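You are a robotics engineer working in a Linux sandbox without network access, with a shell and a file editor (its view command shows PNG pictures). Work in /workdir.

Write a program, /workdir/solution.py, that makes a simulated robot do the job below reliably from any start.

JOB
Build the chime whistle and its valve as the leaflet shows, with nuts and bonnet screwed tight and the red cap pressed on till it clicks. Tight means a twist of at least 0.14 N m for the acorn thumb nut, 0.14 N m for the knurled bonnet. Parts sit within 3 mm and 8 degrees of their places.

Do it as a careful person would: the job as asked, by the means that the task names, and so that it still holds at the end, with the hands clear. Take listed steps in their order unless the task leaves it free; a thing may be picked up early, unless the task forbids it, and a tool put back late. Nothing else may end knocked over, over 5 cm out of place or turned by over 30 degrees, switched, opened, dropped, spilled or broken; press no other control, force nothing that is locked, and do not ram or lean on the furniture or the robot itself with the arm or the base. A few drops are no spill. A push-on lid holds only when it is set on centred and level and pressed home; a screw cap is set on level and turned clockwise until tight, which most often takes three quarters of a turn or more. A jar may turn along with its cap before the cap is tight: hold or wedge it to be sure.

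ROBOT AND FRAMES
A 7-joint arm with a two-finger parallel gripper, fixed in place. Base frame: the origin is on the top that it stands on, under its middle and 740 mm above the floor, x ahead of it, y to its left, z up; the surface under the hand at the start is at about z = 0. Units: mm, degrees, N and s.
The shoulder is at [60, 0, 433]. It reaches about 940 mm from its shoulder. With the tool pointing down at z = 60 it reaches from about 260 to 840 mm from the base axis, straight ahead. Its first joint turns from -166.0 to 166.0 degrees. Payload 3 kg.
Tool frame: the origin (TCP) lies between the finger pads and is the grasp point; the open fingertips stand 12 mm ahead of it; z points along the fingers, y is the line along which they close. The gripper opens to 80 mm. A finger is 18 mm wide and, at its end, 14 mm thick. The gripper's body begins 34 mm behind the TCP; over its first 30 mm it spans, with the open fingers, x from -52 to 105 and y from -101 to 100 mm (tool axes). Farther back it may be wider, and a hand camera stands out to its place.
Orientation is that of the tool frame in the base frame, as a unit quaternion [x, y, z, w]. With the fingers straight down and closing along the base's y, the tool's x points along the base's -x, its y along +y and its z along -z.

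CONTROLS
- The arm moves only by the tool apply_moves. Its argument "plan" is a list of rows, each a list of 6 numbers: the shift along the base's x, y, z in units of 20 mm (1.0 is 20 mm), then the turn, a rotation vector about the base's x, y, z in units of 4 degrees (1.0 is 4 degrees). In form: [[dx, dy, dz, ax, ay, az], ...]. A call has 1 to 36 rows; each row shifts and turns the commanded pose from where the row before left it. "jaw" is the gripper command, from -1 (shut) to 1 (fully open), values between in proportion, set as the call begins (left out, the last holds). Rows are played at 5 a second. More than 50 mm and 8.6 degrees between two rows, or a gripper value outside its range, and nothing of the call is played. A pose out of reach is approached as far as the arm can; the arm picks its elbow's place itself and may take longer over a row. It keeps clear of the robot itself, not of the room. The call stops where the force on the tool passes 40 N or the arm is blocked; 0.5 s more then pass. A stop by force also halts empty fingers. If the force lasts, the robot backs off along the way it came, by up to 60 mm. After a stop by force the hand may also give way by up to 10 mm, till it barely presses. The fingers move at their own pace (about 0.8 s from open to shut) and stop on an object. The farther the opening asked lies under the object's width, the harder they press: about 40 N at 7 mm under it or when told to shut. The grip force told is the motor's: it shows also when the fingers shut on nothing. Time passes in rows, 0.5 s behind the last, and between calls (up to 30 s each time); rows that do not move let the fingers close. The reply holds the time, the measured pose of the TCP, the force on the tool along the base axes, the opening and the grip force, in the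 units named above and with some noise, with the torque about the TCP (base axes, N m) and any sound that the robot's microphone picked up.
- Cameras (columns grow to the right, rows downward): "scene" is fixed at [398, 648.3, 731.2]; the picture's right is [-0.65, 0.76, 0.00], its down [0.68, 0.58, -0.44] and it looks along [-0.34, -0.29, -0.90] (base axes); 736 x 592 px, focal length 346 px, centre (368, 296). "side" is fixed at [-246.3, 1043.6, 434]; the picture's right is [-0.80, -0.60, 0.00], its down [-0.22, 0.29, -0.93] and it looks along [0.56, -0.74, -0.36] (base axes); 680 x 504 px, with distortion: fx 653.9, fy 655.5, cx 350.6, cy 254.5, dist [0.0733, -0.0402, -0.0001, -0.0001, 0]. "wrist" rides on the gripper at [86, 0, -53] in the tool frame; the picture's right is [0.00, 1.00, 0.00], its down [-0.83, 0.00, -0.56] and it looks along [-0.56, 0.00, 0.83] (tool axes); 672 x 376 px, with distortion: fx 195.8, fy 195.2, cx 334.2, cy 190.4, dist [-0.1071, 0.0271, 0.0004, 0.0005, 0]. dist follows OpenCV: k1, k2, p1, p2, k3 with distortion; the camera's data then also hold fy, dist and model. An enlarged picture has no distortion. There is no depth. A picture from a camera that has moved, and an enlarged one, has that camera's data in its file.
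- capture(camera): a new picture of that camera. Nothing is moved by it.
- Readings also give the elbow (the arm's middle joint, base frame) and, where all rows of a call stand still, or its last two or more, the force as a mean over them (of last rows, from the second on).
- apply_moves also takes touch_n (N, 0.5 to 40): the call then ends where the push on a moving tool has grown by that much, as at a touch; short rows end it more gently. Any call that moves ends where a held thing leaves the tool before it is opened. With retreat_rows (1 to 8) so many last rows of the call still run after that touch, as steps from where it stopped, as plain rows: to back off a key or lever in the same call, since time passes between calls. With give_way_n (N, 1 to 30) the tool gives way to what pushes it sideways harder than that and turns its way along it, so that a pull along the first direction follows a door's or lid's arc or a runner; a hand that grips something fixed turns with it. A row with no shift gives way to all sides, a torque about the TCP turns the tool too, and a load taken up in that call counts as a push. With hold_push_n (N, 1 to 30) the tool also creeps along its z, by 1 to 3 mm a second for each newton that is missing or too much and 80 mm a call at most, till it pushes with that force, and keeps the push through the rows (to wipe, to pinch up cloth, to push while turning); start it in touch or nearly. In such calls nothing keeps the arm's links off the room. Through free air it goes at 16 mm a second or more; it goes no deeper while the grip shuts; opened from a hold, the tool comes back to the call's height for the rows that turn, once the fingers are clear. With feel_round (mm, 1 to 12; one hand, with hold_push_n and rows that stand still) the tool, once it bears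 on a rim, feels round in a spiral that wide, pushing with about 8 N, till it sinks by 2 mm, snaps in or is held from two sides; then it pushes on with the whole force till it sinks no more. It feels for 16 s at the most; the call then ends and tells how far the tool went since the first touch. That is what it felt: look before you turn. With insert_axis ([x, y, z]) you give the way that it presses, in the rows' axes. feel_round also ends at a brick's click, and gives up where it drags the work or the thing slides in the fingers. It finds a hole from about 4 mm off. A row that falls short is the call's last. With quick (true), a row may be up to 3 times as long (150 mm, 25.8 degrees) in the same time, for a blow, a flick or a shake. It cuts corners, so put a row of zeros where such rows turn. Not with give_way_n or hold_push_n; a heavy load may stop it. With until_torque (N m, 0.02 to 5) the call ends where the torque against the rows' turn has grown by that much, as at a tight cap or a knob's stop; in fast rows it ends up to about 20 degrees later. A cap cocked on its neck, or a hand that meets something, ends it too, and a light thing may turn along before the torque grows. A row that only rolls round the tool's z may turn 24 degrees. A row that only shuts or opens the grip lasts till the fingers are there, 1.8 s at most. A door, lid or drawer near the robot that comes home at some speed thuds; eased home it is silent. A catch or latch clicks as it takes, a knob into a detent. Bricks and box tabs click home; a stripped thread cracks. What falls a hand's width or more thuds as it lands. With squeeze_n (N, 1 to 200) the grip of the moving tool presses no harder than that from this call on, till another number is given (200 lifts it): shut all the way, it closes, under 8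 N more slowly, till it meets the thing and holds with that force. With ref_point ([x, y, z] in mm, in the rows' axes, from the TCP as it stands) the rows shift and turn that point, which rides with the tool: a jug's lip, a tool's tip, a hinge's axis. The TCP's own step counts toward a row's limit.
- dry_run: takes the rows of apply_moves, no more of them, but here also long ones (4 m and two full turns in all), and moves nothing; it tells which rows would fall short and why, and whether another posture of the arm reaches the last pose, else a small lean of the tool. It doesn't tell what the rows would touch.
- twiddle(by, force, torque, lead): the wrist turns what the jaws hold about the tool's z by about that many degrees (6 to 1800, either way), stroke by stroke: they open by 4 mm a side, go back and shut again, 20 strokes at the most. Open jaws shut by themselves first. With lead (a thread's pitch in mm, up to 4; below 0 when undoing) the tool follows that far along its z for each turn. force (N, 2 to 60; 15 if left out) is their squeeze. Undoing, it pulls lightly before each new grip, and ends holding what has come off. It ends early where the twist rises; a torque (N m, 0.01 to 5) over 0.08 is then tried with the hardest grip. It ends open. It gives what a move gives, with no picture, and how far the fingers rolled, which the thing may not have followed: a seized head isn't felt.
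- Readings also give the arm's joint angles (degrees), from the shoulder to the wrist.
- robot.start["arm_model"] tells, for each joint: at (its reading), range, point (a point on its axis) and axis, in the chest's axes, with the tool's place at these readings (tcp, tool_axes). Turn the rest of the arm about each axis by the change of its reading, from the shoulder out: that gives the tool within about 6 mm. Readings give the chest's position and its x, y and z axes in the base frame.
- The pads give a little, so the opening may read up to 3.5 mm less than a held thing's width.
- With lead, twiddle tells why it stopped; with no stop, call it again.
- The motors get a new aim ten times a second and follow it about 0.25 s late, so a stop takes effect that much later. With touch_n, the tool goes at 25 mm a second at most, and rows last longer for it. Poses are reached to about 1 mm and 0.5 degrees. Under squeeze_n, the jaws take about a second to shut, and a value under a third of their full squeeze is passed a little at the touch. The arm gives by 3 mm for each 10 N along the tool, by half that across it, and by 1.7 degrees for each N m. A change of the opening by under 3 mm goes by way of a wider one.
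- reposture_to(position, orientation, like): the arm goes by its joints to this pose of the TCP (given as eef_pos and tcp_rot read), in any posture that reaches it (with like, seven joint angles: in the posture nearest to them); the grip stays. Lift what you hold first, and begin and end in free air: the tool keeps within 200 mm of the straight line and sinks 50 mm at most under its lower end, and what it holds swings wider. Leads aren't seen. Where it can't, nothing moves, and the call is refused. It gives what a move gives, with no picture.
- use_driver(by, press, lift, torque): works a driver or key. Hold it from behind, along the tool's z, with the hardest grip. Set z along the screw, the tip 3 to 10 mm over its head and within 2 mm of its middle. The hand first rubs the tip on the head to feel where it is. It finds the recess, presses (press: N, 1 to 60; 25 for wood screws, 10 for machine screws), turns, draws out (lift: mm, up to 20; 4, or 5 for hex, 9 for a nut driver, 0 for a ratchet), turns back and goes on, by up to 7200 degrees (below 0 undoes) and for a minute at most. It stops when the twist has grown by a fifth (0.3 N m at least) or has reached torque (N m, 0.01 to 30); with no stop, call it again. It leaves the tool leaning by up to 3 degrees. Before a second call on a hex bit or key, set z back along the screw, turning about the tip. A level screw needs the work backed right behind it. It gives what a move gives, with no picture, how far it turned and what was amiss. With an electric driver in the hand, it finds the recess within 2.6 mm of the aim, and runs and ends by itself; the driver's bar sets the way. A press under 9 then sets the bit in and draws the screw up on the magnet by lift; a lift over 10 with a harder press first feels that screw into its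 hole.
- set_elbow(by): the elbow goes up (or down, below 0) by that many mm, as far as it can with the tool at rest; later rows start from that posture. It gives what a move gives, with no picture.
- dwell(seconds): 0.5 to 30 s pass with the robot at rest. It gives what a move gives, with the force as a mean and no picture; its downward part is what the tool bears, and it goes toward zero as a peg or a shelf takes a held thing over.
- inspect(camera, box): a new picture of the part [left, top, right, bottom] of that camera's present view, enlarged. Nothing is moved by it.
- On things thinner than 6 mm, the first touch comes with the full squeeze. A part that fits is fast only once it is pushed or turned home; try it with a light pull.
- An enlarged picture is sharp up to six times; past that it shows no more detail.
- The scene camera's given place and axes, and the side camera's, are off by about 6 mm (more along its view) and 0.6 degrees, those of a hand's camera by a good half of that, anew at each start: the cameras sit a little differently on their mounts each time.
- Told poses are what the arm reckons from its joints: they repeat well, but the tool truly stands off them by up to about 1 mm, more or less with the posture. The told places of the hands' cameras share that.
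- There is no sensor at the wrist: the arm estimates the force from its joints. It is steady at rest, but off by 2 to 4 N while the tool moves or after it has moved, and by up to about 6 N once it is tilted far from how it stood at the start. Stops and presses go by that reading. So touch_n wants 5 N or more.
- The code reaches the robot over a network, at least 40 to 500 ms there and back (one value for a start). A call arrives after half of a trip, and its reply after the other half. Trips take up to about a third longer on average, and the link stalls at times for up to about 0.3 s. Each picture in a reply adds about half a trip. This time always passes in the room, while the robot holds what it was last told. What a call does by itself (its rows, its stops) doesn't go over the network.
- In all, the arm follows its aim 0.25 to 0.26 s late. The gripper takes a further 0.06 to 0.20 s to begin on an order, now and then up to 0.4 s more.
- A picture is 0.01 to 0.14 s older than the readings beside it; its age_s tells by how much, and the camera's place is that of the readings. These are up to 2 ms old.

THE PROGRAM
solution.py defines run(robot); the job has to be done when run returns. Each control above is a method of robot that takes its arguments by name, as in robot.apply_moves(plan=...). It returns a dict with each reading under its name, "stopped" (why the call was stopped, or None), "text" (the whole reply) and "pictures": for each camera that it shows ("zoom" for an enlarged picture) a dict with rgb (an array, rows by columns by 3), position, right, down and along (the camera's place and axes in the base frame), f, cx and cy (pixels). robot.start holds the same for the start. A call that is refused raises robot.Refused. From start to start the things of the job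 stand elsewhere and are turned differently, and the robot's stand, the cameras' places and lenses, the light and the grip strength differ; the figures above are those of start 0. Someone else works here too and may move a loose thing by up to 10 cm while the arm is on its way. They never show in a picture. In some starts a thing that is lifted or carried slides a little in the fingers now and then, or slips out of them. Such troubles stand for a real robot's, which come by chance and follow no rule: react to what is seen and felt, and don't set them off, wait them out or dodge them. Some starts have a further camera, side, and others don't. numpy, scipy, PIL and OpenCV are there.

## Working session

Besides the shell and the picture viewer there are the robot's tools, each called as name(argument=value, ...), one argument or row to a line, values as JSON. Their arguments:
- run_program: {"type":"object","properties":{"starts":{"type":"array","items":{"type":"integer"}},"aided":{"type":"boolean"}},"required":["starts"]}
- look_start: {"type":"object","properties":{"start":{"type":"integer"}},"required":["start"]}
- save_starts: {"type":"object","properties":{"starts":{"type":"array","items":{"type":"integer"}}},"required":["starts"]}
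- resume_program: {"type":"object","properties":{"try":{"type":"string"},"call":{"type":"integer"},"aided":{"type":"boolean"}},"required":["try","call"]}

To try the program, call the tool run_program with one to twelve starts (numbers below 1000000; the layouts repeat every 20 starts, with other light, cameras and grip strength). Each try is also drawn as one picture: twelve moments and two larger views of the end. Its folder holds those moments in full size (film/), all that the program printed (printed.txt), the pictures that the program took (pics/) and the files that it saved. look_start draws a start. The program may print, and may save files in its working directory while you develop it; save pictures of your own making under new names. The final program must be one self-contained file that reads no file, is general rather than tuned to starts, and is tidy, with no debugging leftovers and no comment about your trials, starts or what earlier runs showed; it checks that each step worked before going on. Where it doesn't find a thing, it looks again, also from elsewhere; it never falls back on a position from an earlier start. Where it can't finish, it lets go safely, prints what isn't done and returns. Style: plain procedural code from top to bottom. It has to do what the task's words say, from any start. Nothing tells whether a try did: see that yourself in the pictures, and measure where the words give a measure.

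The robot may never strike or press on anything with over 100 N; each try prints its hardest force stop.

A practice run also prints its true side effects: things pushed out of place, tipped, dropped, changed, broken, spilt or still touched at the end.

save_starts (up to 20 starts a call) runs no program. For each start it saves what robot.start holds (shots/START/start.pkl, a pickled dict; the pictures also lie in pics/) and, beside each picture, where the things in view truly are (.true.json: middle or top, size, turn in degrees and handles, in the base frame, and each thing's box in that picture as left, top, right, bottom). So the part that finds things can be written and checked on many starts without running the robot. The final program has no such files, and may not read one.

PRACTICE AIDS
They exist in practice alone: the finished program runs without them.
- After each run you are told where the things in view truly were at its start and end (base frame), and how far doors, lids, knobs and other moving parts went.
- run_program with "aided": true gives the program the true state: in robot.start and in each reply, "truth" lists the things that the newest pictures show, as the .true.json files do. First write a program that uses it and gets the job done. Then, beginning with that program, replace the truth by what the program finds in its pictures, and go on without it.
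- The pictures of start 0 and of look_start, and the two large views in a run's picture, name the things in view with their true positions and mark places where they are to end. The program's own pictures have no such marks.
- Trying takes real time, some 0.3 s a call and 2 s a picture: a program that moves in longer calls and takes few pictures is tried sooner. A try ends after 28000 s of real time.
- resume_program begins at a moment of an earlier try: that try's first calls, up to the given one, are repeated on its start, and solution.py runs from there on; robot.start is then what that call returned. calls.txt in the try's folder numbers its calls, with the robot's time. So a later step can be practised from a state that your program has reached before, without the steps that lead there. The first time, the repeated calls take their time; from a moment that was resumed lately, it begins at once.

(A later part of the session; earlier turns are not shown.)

View /workdir/runs/002_start0/film.png

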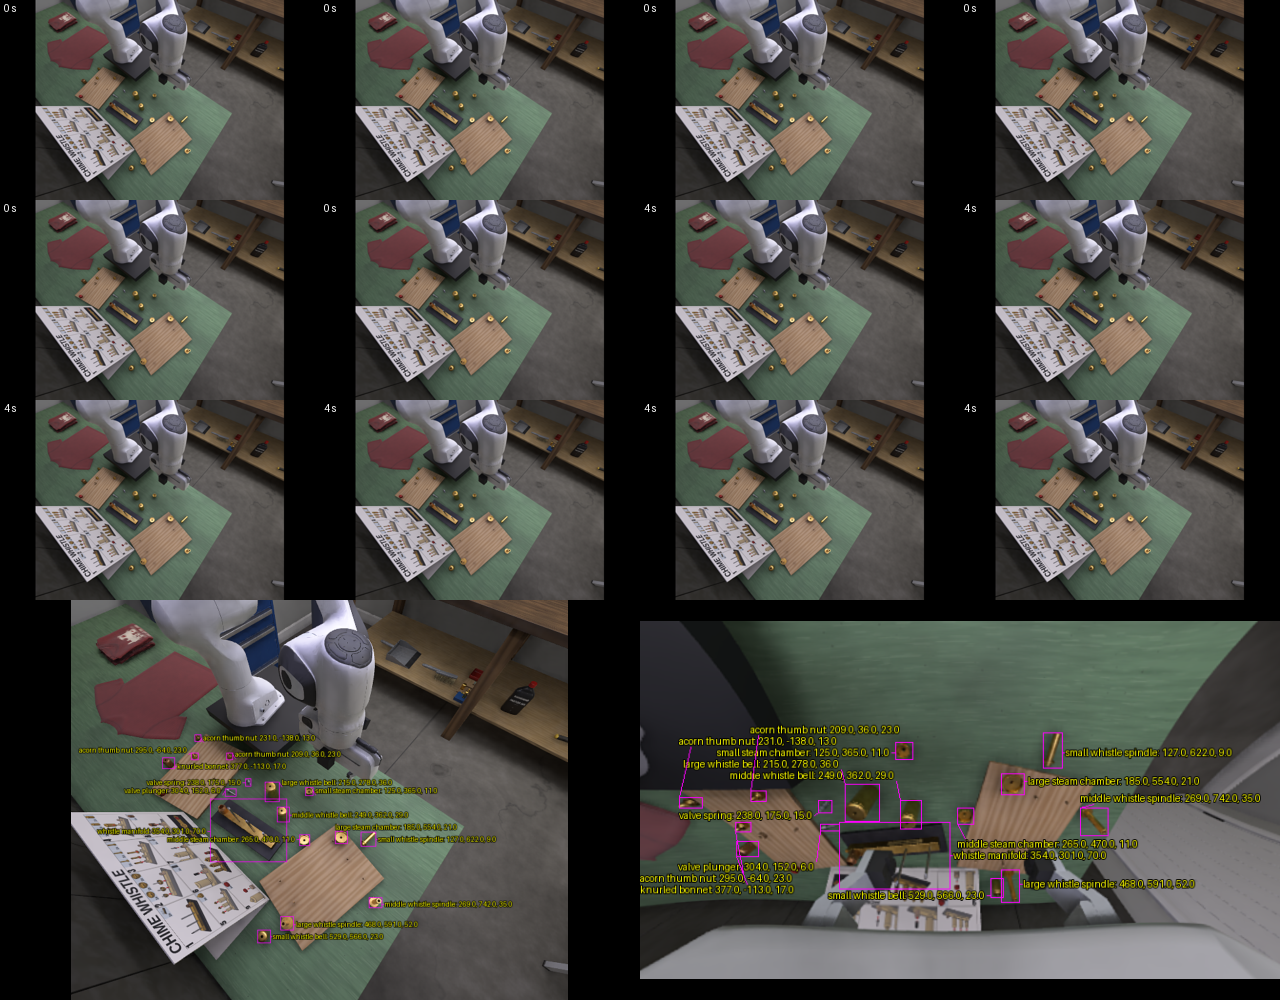

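```bash
cd /workdir; cat > mont.py <<'E'
import sys
from PIL import Image, ImageDraw
def mont(files,out,cols=2,w=None):
    ims=[Image.open(f).convert('RGB') for f in files]
    if w: ims=[i.resize((w,int(i.height*w/i.width)),Image.LANCZOS) for i in ims]
    W=max(i.width for i in ims);H=max(i.height for i in ims)
    rows=(len(ims)+cols-1)//cols
    o=Image.new('RGB',(W*cols,H*rows))
    for k,i in enumerate(ims):
        o.paste(i,(k%cols*W,k//cols*H)); ImageDraw.Draw(o).text((k%cols*W+3,k//cols*H+3),files[k].split('/')[-1] if 'shots' not in files[k] else files[k],fill=(255,255,0))
    o.save(out)
if __name__=='__main__':
    mont(sys.argv[4:],sys.argv[1],int(sys.argv[2]),int(sys.argv[3]) or None)
E
python3 mont.py pics/a.png 2 0 runs/002_start0/pics/00[2-7]_zoom.png;python3 mont.py pics/b.png 2 0 runs/002_start0/pics/00[8-9]_zoom.png runs/002_start0/pics/01[0-3]_zoom.png
```

```text
(no output)
```

View /workdir/pics/a.png

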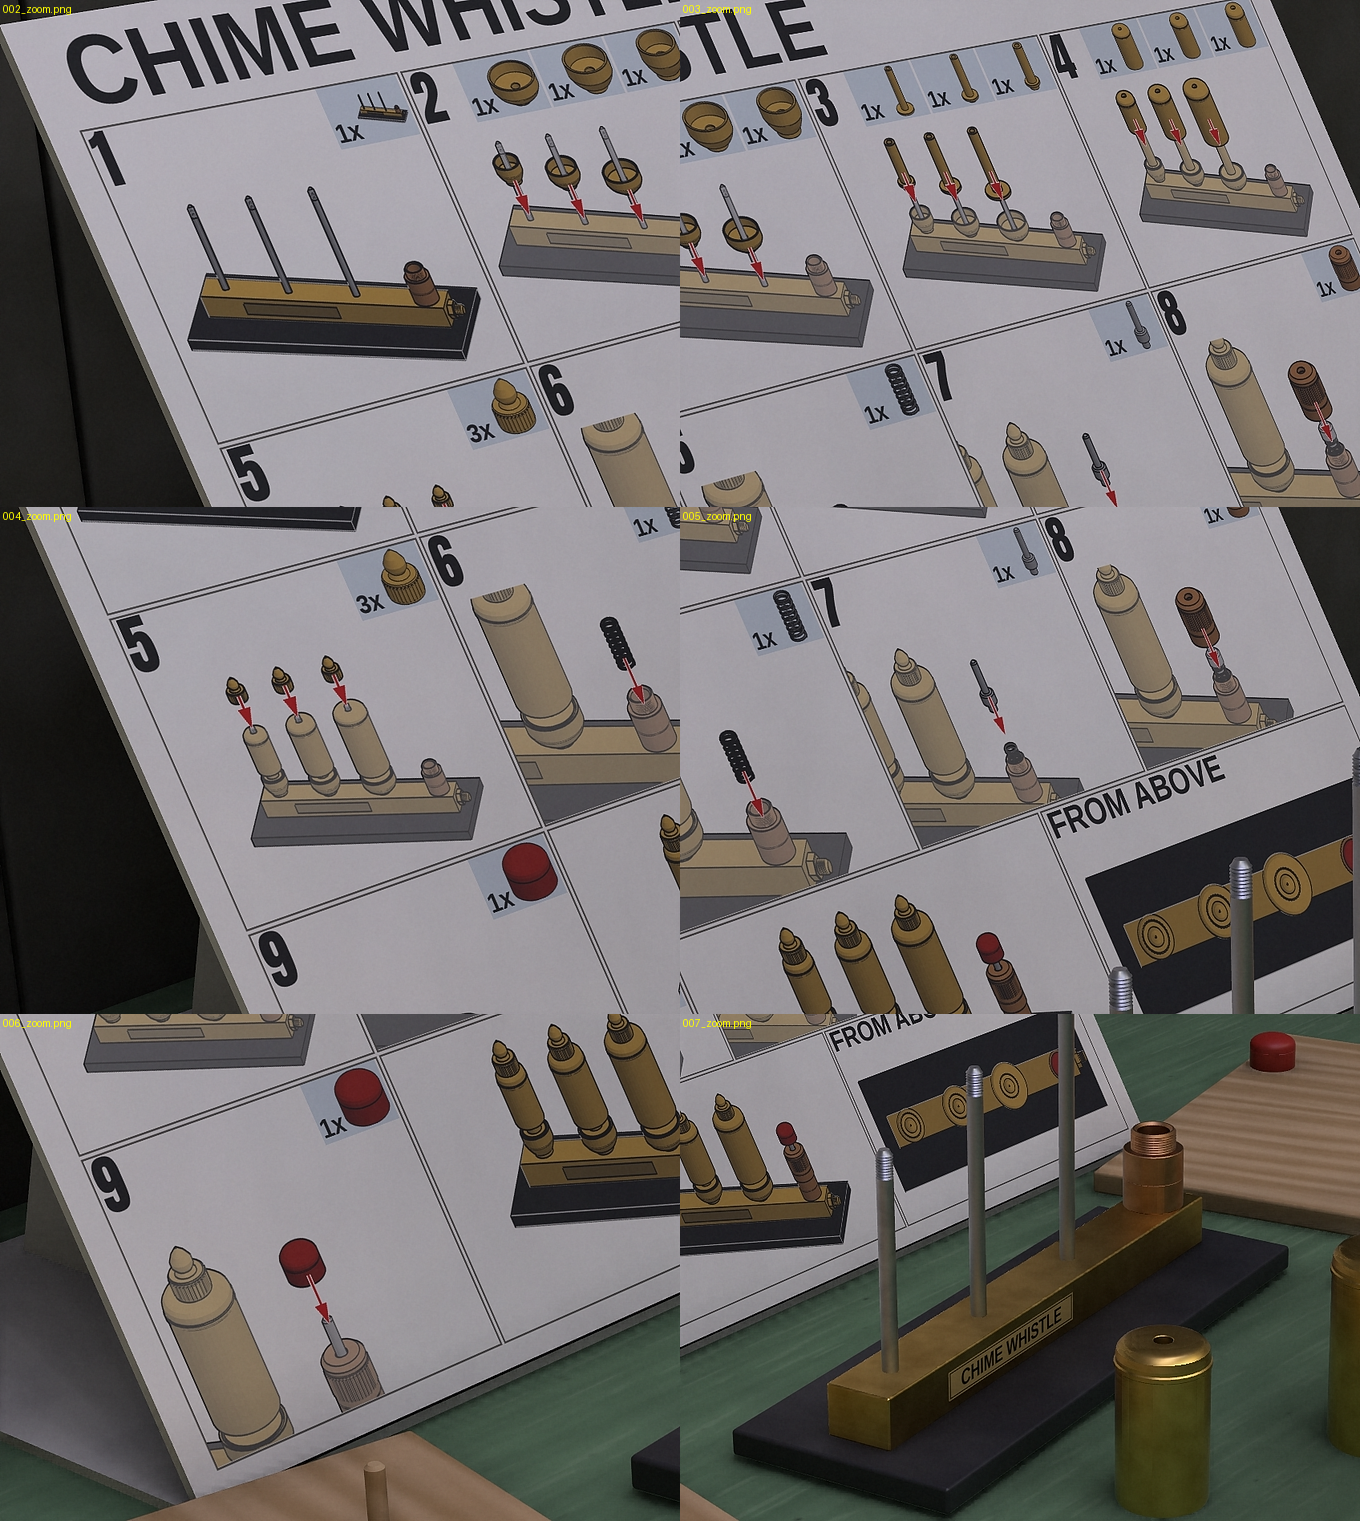

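View /workdir/pics/b.png

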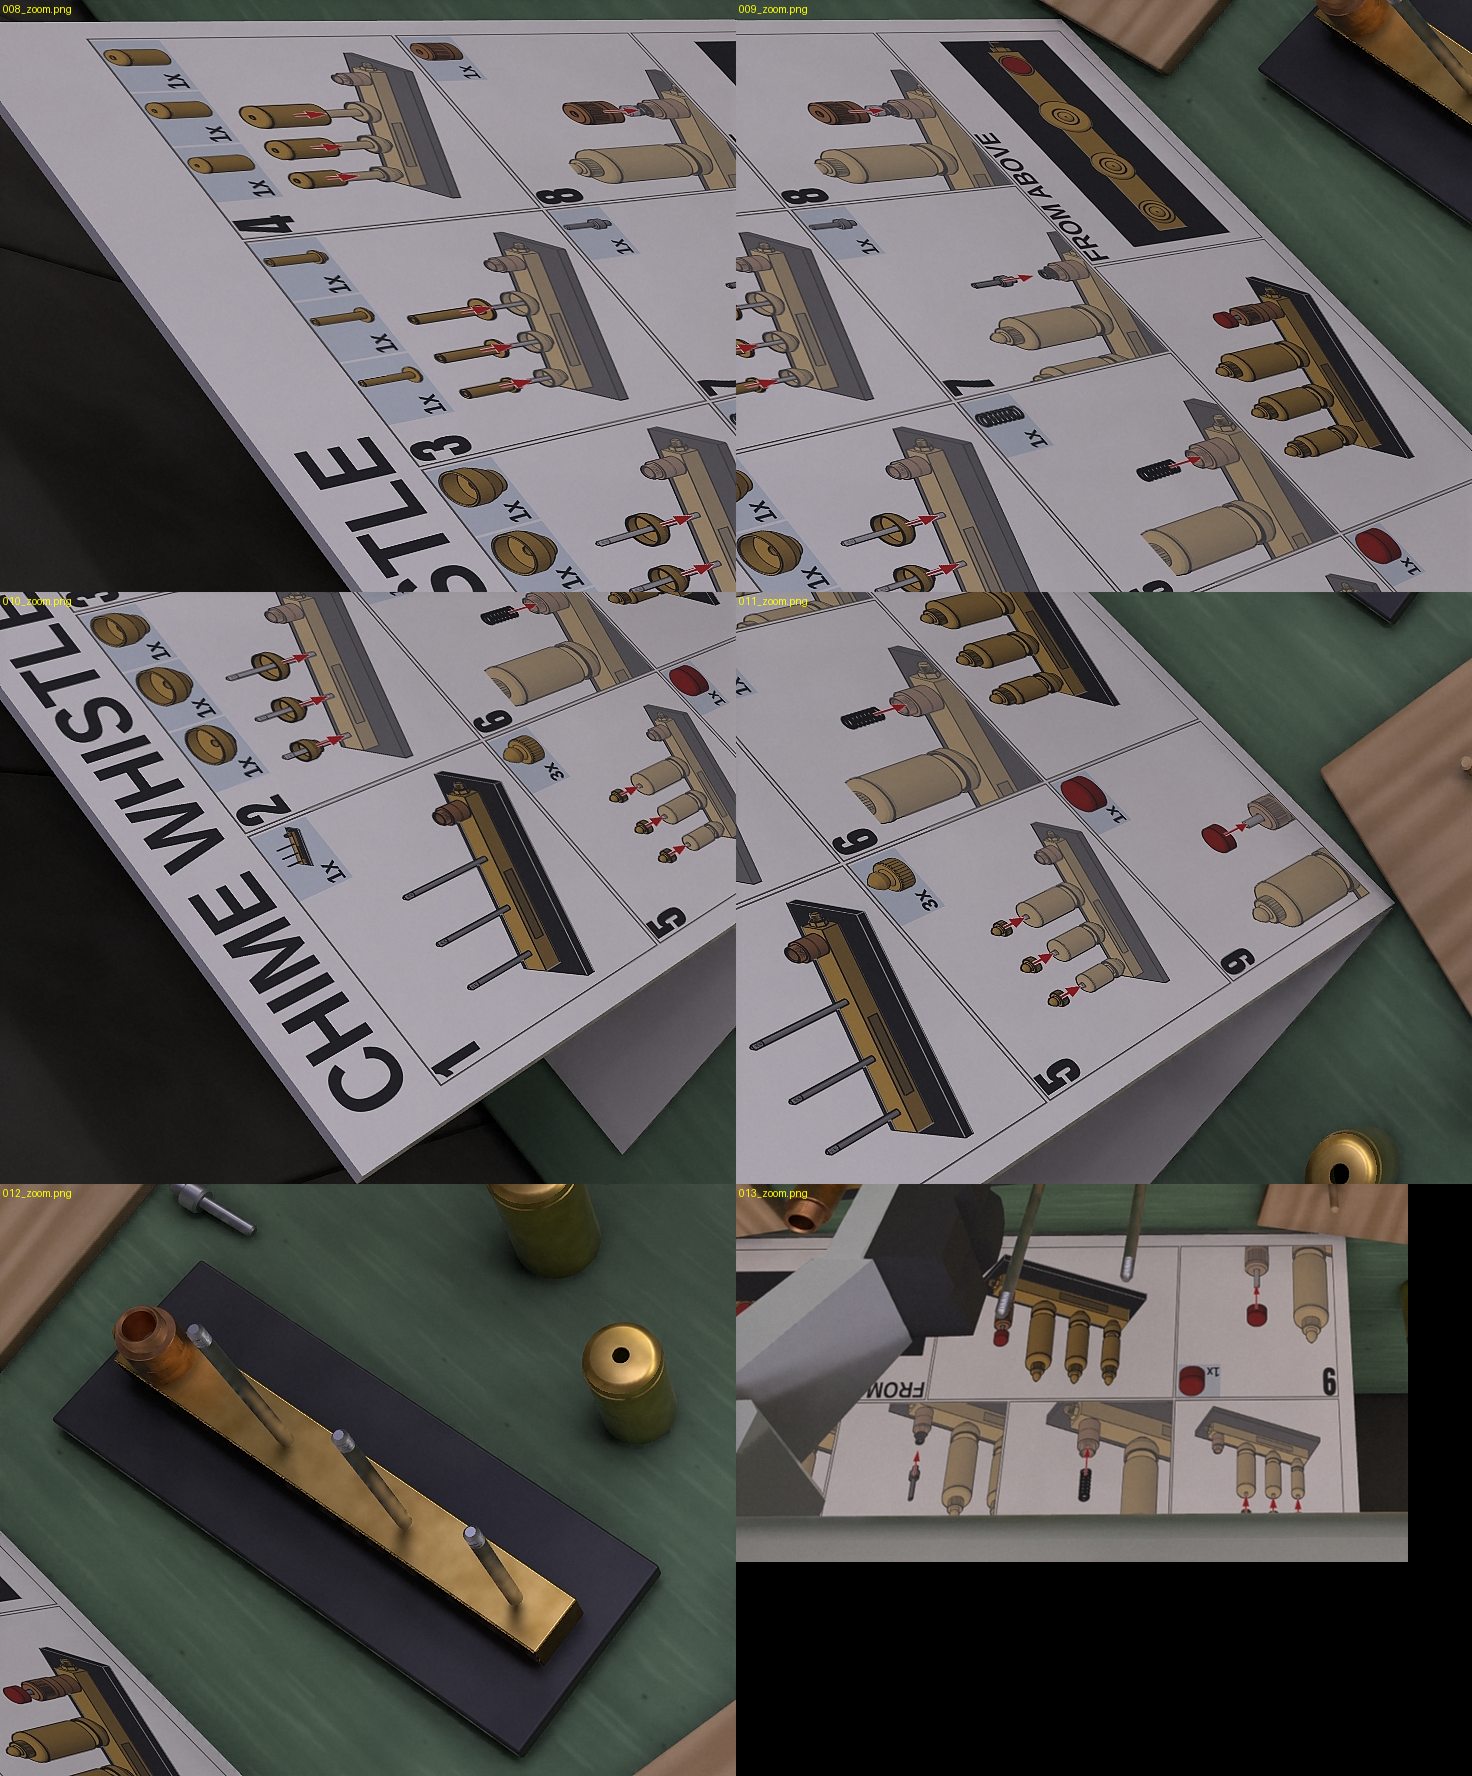

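```bash
cd /workdir; python3 mont.py pics/a.png 3 0 shots/{1,2,3,4,5,6}/pics/000_scene.png;python3 mont.py pics/b.png 3 0 shots/{7,8,9,10,11,12}/pics/000_scene.png;python3 mont.py pics/c.png 3 0 shots/{13,14,15,16,17,18}/pics/000_scene.png; python3 - <<'E'
import pickle
for s in range(20):
    d=pickle.load(open(f'shots/{s}/start.pkl','rb'))
    print(s,d['eef_pos'],d['tcp_rot'],d['chest position'],[(c,p['rgb'].shape[:2],round(p['f']),p['position'].round().tolist(),p.get('model')) for c,p in d['pictures'].items()])
E
```

```text
0 [114.9, 457.7, 257.8] [0.0, 1.0, 0.0, 0.0] [-0.1, -0.2, 433.1] [('scene', (592, 736), 346, [398.0, 648.0, 731.0], None), ('wrist', (376, 672), 196, [29.0, 458.0, 311.0], 'radial'), ('side', (504, 680), 654, [-246.0, 1044.0, 434.0], 'radial')]
1 [436.9, -266.9, 290.8] [-0.001, 1.0, -0.001, 0.0] [-0.1, 0.1, 433.1] [('scene', (592, 736), 275, [53.0, -498.0, 572.0], None), ('wrist', (376, 672), 196, [350.0, -267.0, 345.0], 'radial'), ('side', (504, 680), 642, [417.0, 869.0, 560.0], 'radial')]
2 [388.7, -229.3, 251.1] [0.0, 1.0, 0.0, 0.0] [0.1, -0.1, 433.0] [('scene', (592, 736), 300, [402.0, 645.0, 573.0], None), ('wrist', (376, 672), 196, [302.0, -230.0, 305.0], 'radial'), ('side', (504, 680), 684, [386.0, 976.0, 577.0], 'radial')]
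3 [278.8, 305.0, 340.7] [-0.001, 1.0, 0.0, 0.0] [-0.0, 0.1, 433.0] [('scene', (592, 736), 351, [400.0, 648.0, 731.0], None), ('wrist', (376, 672), 196, [192.0, 305.0, 394.0], 'radial'), ('side', (504, 680), 684, [-351.0, 1410.0, 476.0], 'radial')]
4 [473.5, -105.8, 315.7] [0.0, 1.0, 0.0, 0.0] [-0.0, -0.1, 433.0] [('scene', (592, 736), 361, [222.0, 646.0, 573.0], None), ('wrist', (376, 672), 196, [387.0, -106.0, 370.0], 'radial'), ('side', (504, 680), 684, [618.0, 955.0, 566.0], 'radial')]
5 [542.5, 105.0, 281.2] [0.0, 1.0, 0.0, 0.0] [-0.1, 0.1, 432.8] [('scene', (592, 736), 248, [53.0, -498.0, 572.0], None), ('wrist', (376, 672), 196, [456.0, 105.0, 335.0], 'radial'), ('side', (504, 680), 616, [1100.0, 322.0, 555.0], 'radial')]
6 [327.4, 357.9, 290.5] [0.0, 1.0, 0.0, 0.0] [0.0, -0.2, 432.9] [('scene', (592, 736), 327, [52.0, 498.0, 571.0], None), ('wrist', (376, 672), 196, [240.0, 358.0, 345.0], 'radial'), ('side', (504, 680), 684, [-271.0, 943.0, 358.0], 'radial')]
7 [462.4, 6.2, 294.5] [-0.001, 1.0, 0.0, -0.002] [0.1, 0.0, 432.9] [('scene', (592, 736), 247, [221.0, -497.0, 571.0], None), ('wrist', (376, 672), 196, [376.0, 6.0, 348.0], 'radial'), ('side', (504, 680), 548, [1076.0, 238.0, 510.0], 'radial')]
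8 [502.5, 235.3, 300.3] [0.0, 1.0, 0.0, 0.0] [-0.0, 0.1, 432.9] [('scene', (592, 736), 275, [399.0, 647.0, 571.0], None), ('wrist', (376, 672), 196, [416.0, 236.0, 354.0], 'radial'), ('side', (504, 680), 684, [-493.0, 1272.0, 649.0], 'radial')]
9 [513.0, -198.5, 305.7] [-0.001, 1.0, 0.0, 0.0] [0.1, 0.1, 433.0] [('scene', (592, 736), 305, [53.0, -498.0, 572.0], None), ('wrist', (376, 672), 196, [426.0, -199.0, 360.0], 'radial'), ('side', (504, 680), 644, [435.0, 1001.0, 324.0], 'radial')]
10 [438.9, -207.1, 346.4] [0.0, 1.0, 0.0, 0.001] [0.1, 0.2, 433.2] [('scene', (592, 736), 279, [52.0, -496.0, 572.0], None), ('wrist', (376, 672), 196, [352.0, -208.0, 400.0], 'radial'), ('side', (504, 680), 600, [740.0, 892.0, 449.0], 'radial')]
11 [514.0, 12.0, 334.9] [0.0, 1.0, 0.0, 0.0] [-0.0, 0.0, 433.1] [('scene', (592, 736), 284, [54.0, -498.0, 572.0], None), ('wrist', (376, 672), 196, [427.0, 12.0, 389.0], 'radial'), ('side', (504, 680), 617, [563.0, 846.0, 575.0], 'radial')]
12 [363.3, -254.3, 268.4] [0.0, 1.0, 0.001, -0.001] [0.1, -0.1, 433.0] [('scene', (592, 736), 284, [402.0, 646.0, 573.0], None), ('wrist', (376, 672), 196, [277.0, -254.0, 323.0], 'radial'), ('side', (504, 680), 684, [754.0, 1301.0, 383.0], 'radial')]
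13 [339.0, -276.1, 279.6] [0.001, 1.0, 0.0, 0.0] [-0.0, 0.2, 432.9] [('scene', (592, 736), 345, [398.0, 495.0, 733.0], None), ('wrist', (376, 672), 196, [253.0, -276.0, 334.0], 'radial'), ('side', (504, 680), 684, [-457.0, -1446.0, 542.0], 'radial')]
14 [553.6, 64.4, 322.5] [0.0, 1.0, 0.0, 0.0] [0.0, -0.1, 433.0] [('scene', (592, 736), 308, [399.0, 648.0, 731.0], None), ('wrist', (376, 672), 196, [467.0, 64.0, 376.0], 'radial'), ('side', (504, 680), 684, [-554.0, 1258.0, 382.0], 'radial')]
15 [435.9, 154.1, 302.0] [0.0, 1.0, 0.0, 0.0] [0.1, 0.2, 433.0] [('scene', (592, 736), 359, [222.0, 496.0, 572.0], None), ('wrist', (376, 672), 196, [349.0, 154.0, 356.0], 'radial'), ('side', (504, 680), 631, [739.0, 903.0, 541.0], 'radial')]
16 [484.9, -12.4, 296.8] [-0.001, 1.0, -0.001, -0.001] [0.0, 0.1, 433.2] [('scene', (592, 736), 291, [220.0, 647.0, 732.0], None), ('wrist', (376, 672), 196, [398.0, -12.0, 351.0], 'radial'), ('side', (504, 680), 684, [575.0, 975.0, 437.0], 'radial')]
17 [105.1, 438.4, 252.5] [0.0, 1.0, 0.0, -0.001] [0.0, -0.2, 433.0] [('scene', (592, 736), 261, [399.0, 499.0, 571.0], None), ('wrist', (376, 672), 196, [18.0, 439.0, 307.0], 'radial'), ('side', (504, 680), 582, [-86.0, 1103.0, 532.0], 'radial')]
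18 [489.7, -207.7, 268.5] [0.0, 1.0, 0.0, 0.0] [-0.1, 0.1, 432.9] [('scene', (592, 736), 332, [223.0, 647.0, 573.0], None), ('wrist', (376, 672), 196, [403.0, -208.0, 323.0], 'radial'), ('side', (504, 680), 610, [647.0, 935.0, 409.0], 'radial')]
19 [-29.7, 458.6, 291.1] [-0.002, 1.0, 0.001, 0.0] [-0.0, 0.2, 433.0] [('scene', (592, 736), 288, [402.0, -496.0, 733.0], None), ('wrist', (376, 672), 196, [-116.0, 458.0, 345.0], 'radial'), ('side', (504, 680), 684, [-223.0, 1200.0, 423.0], 'radial')]
```

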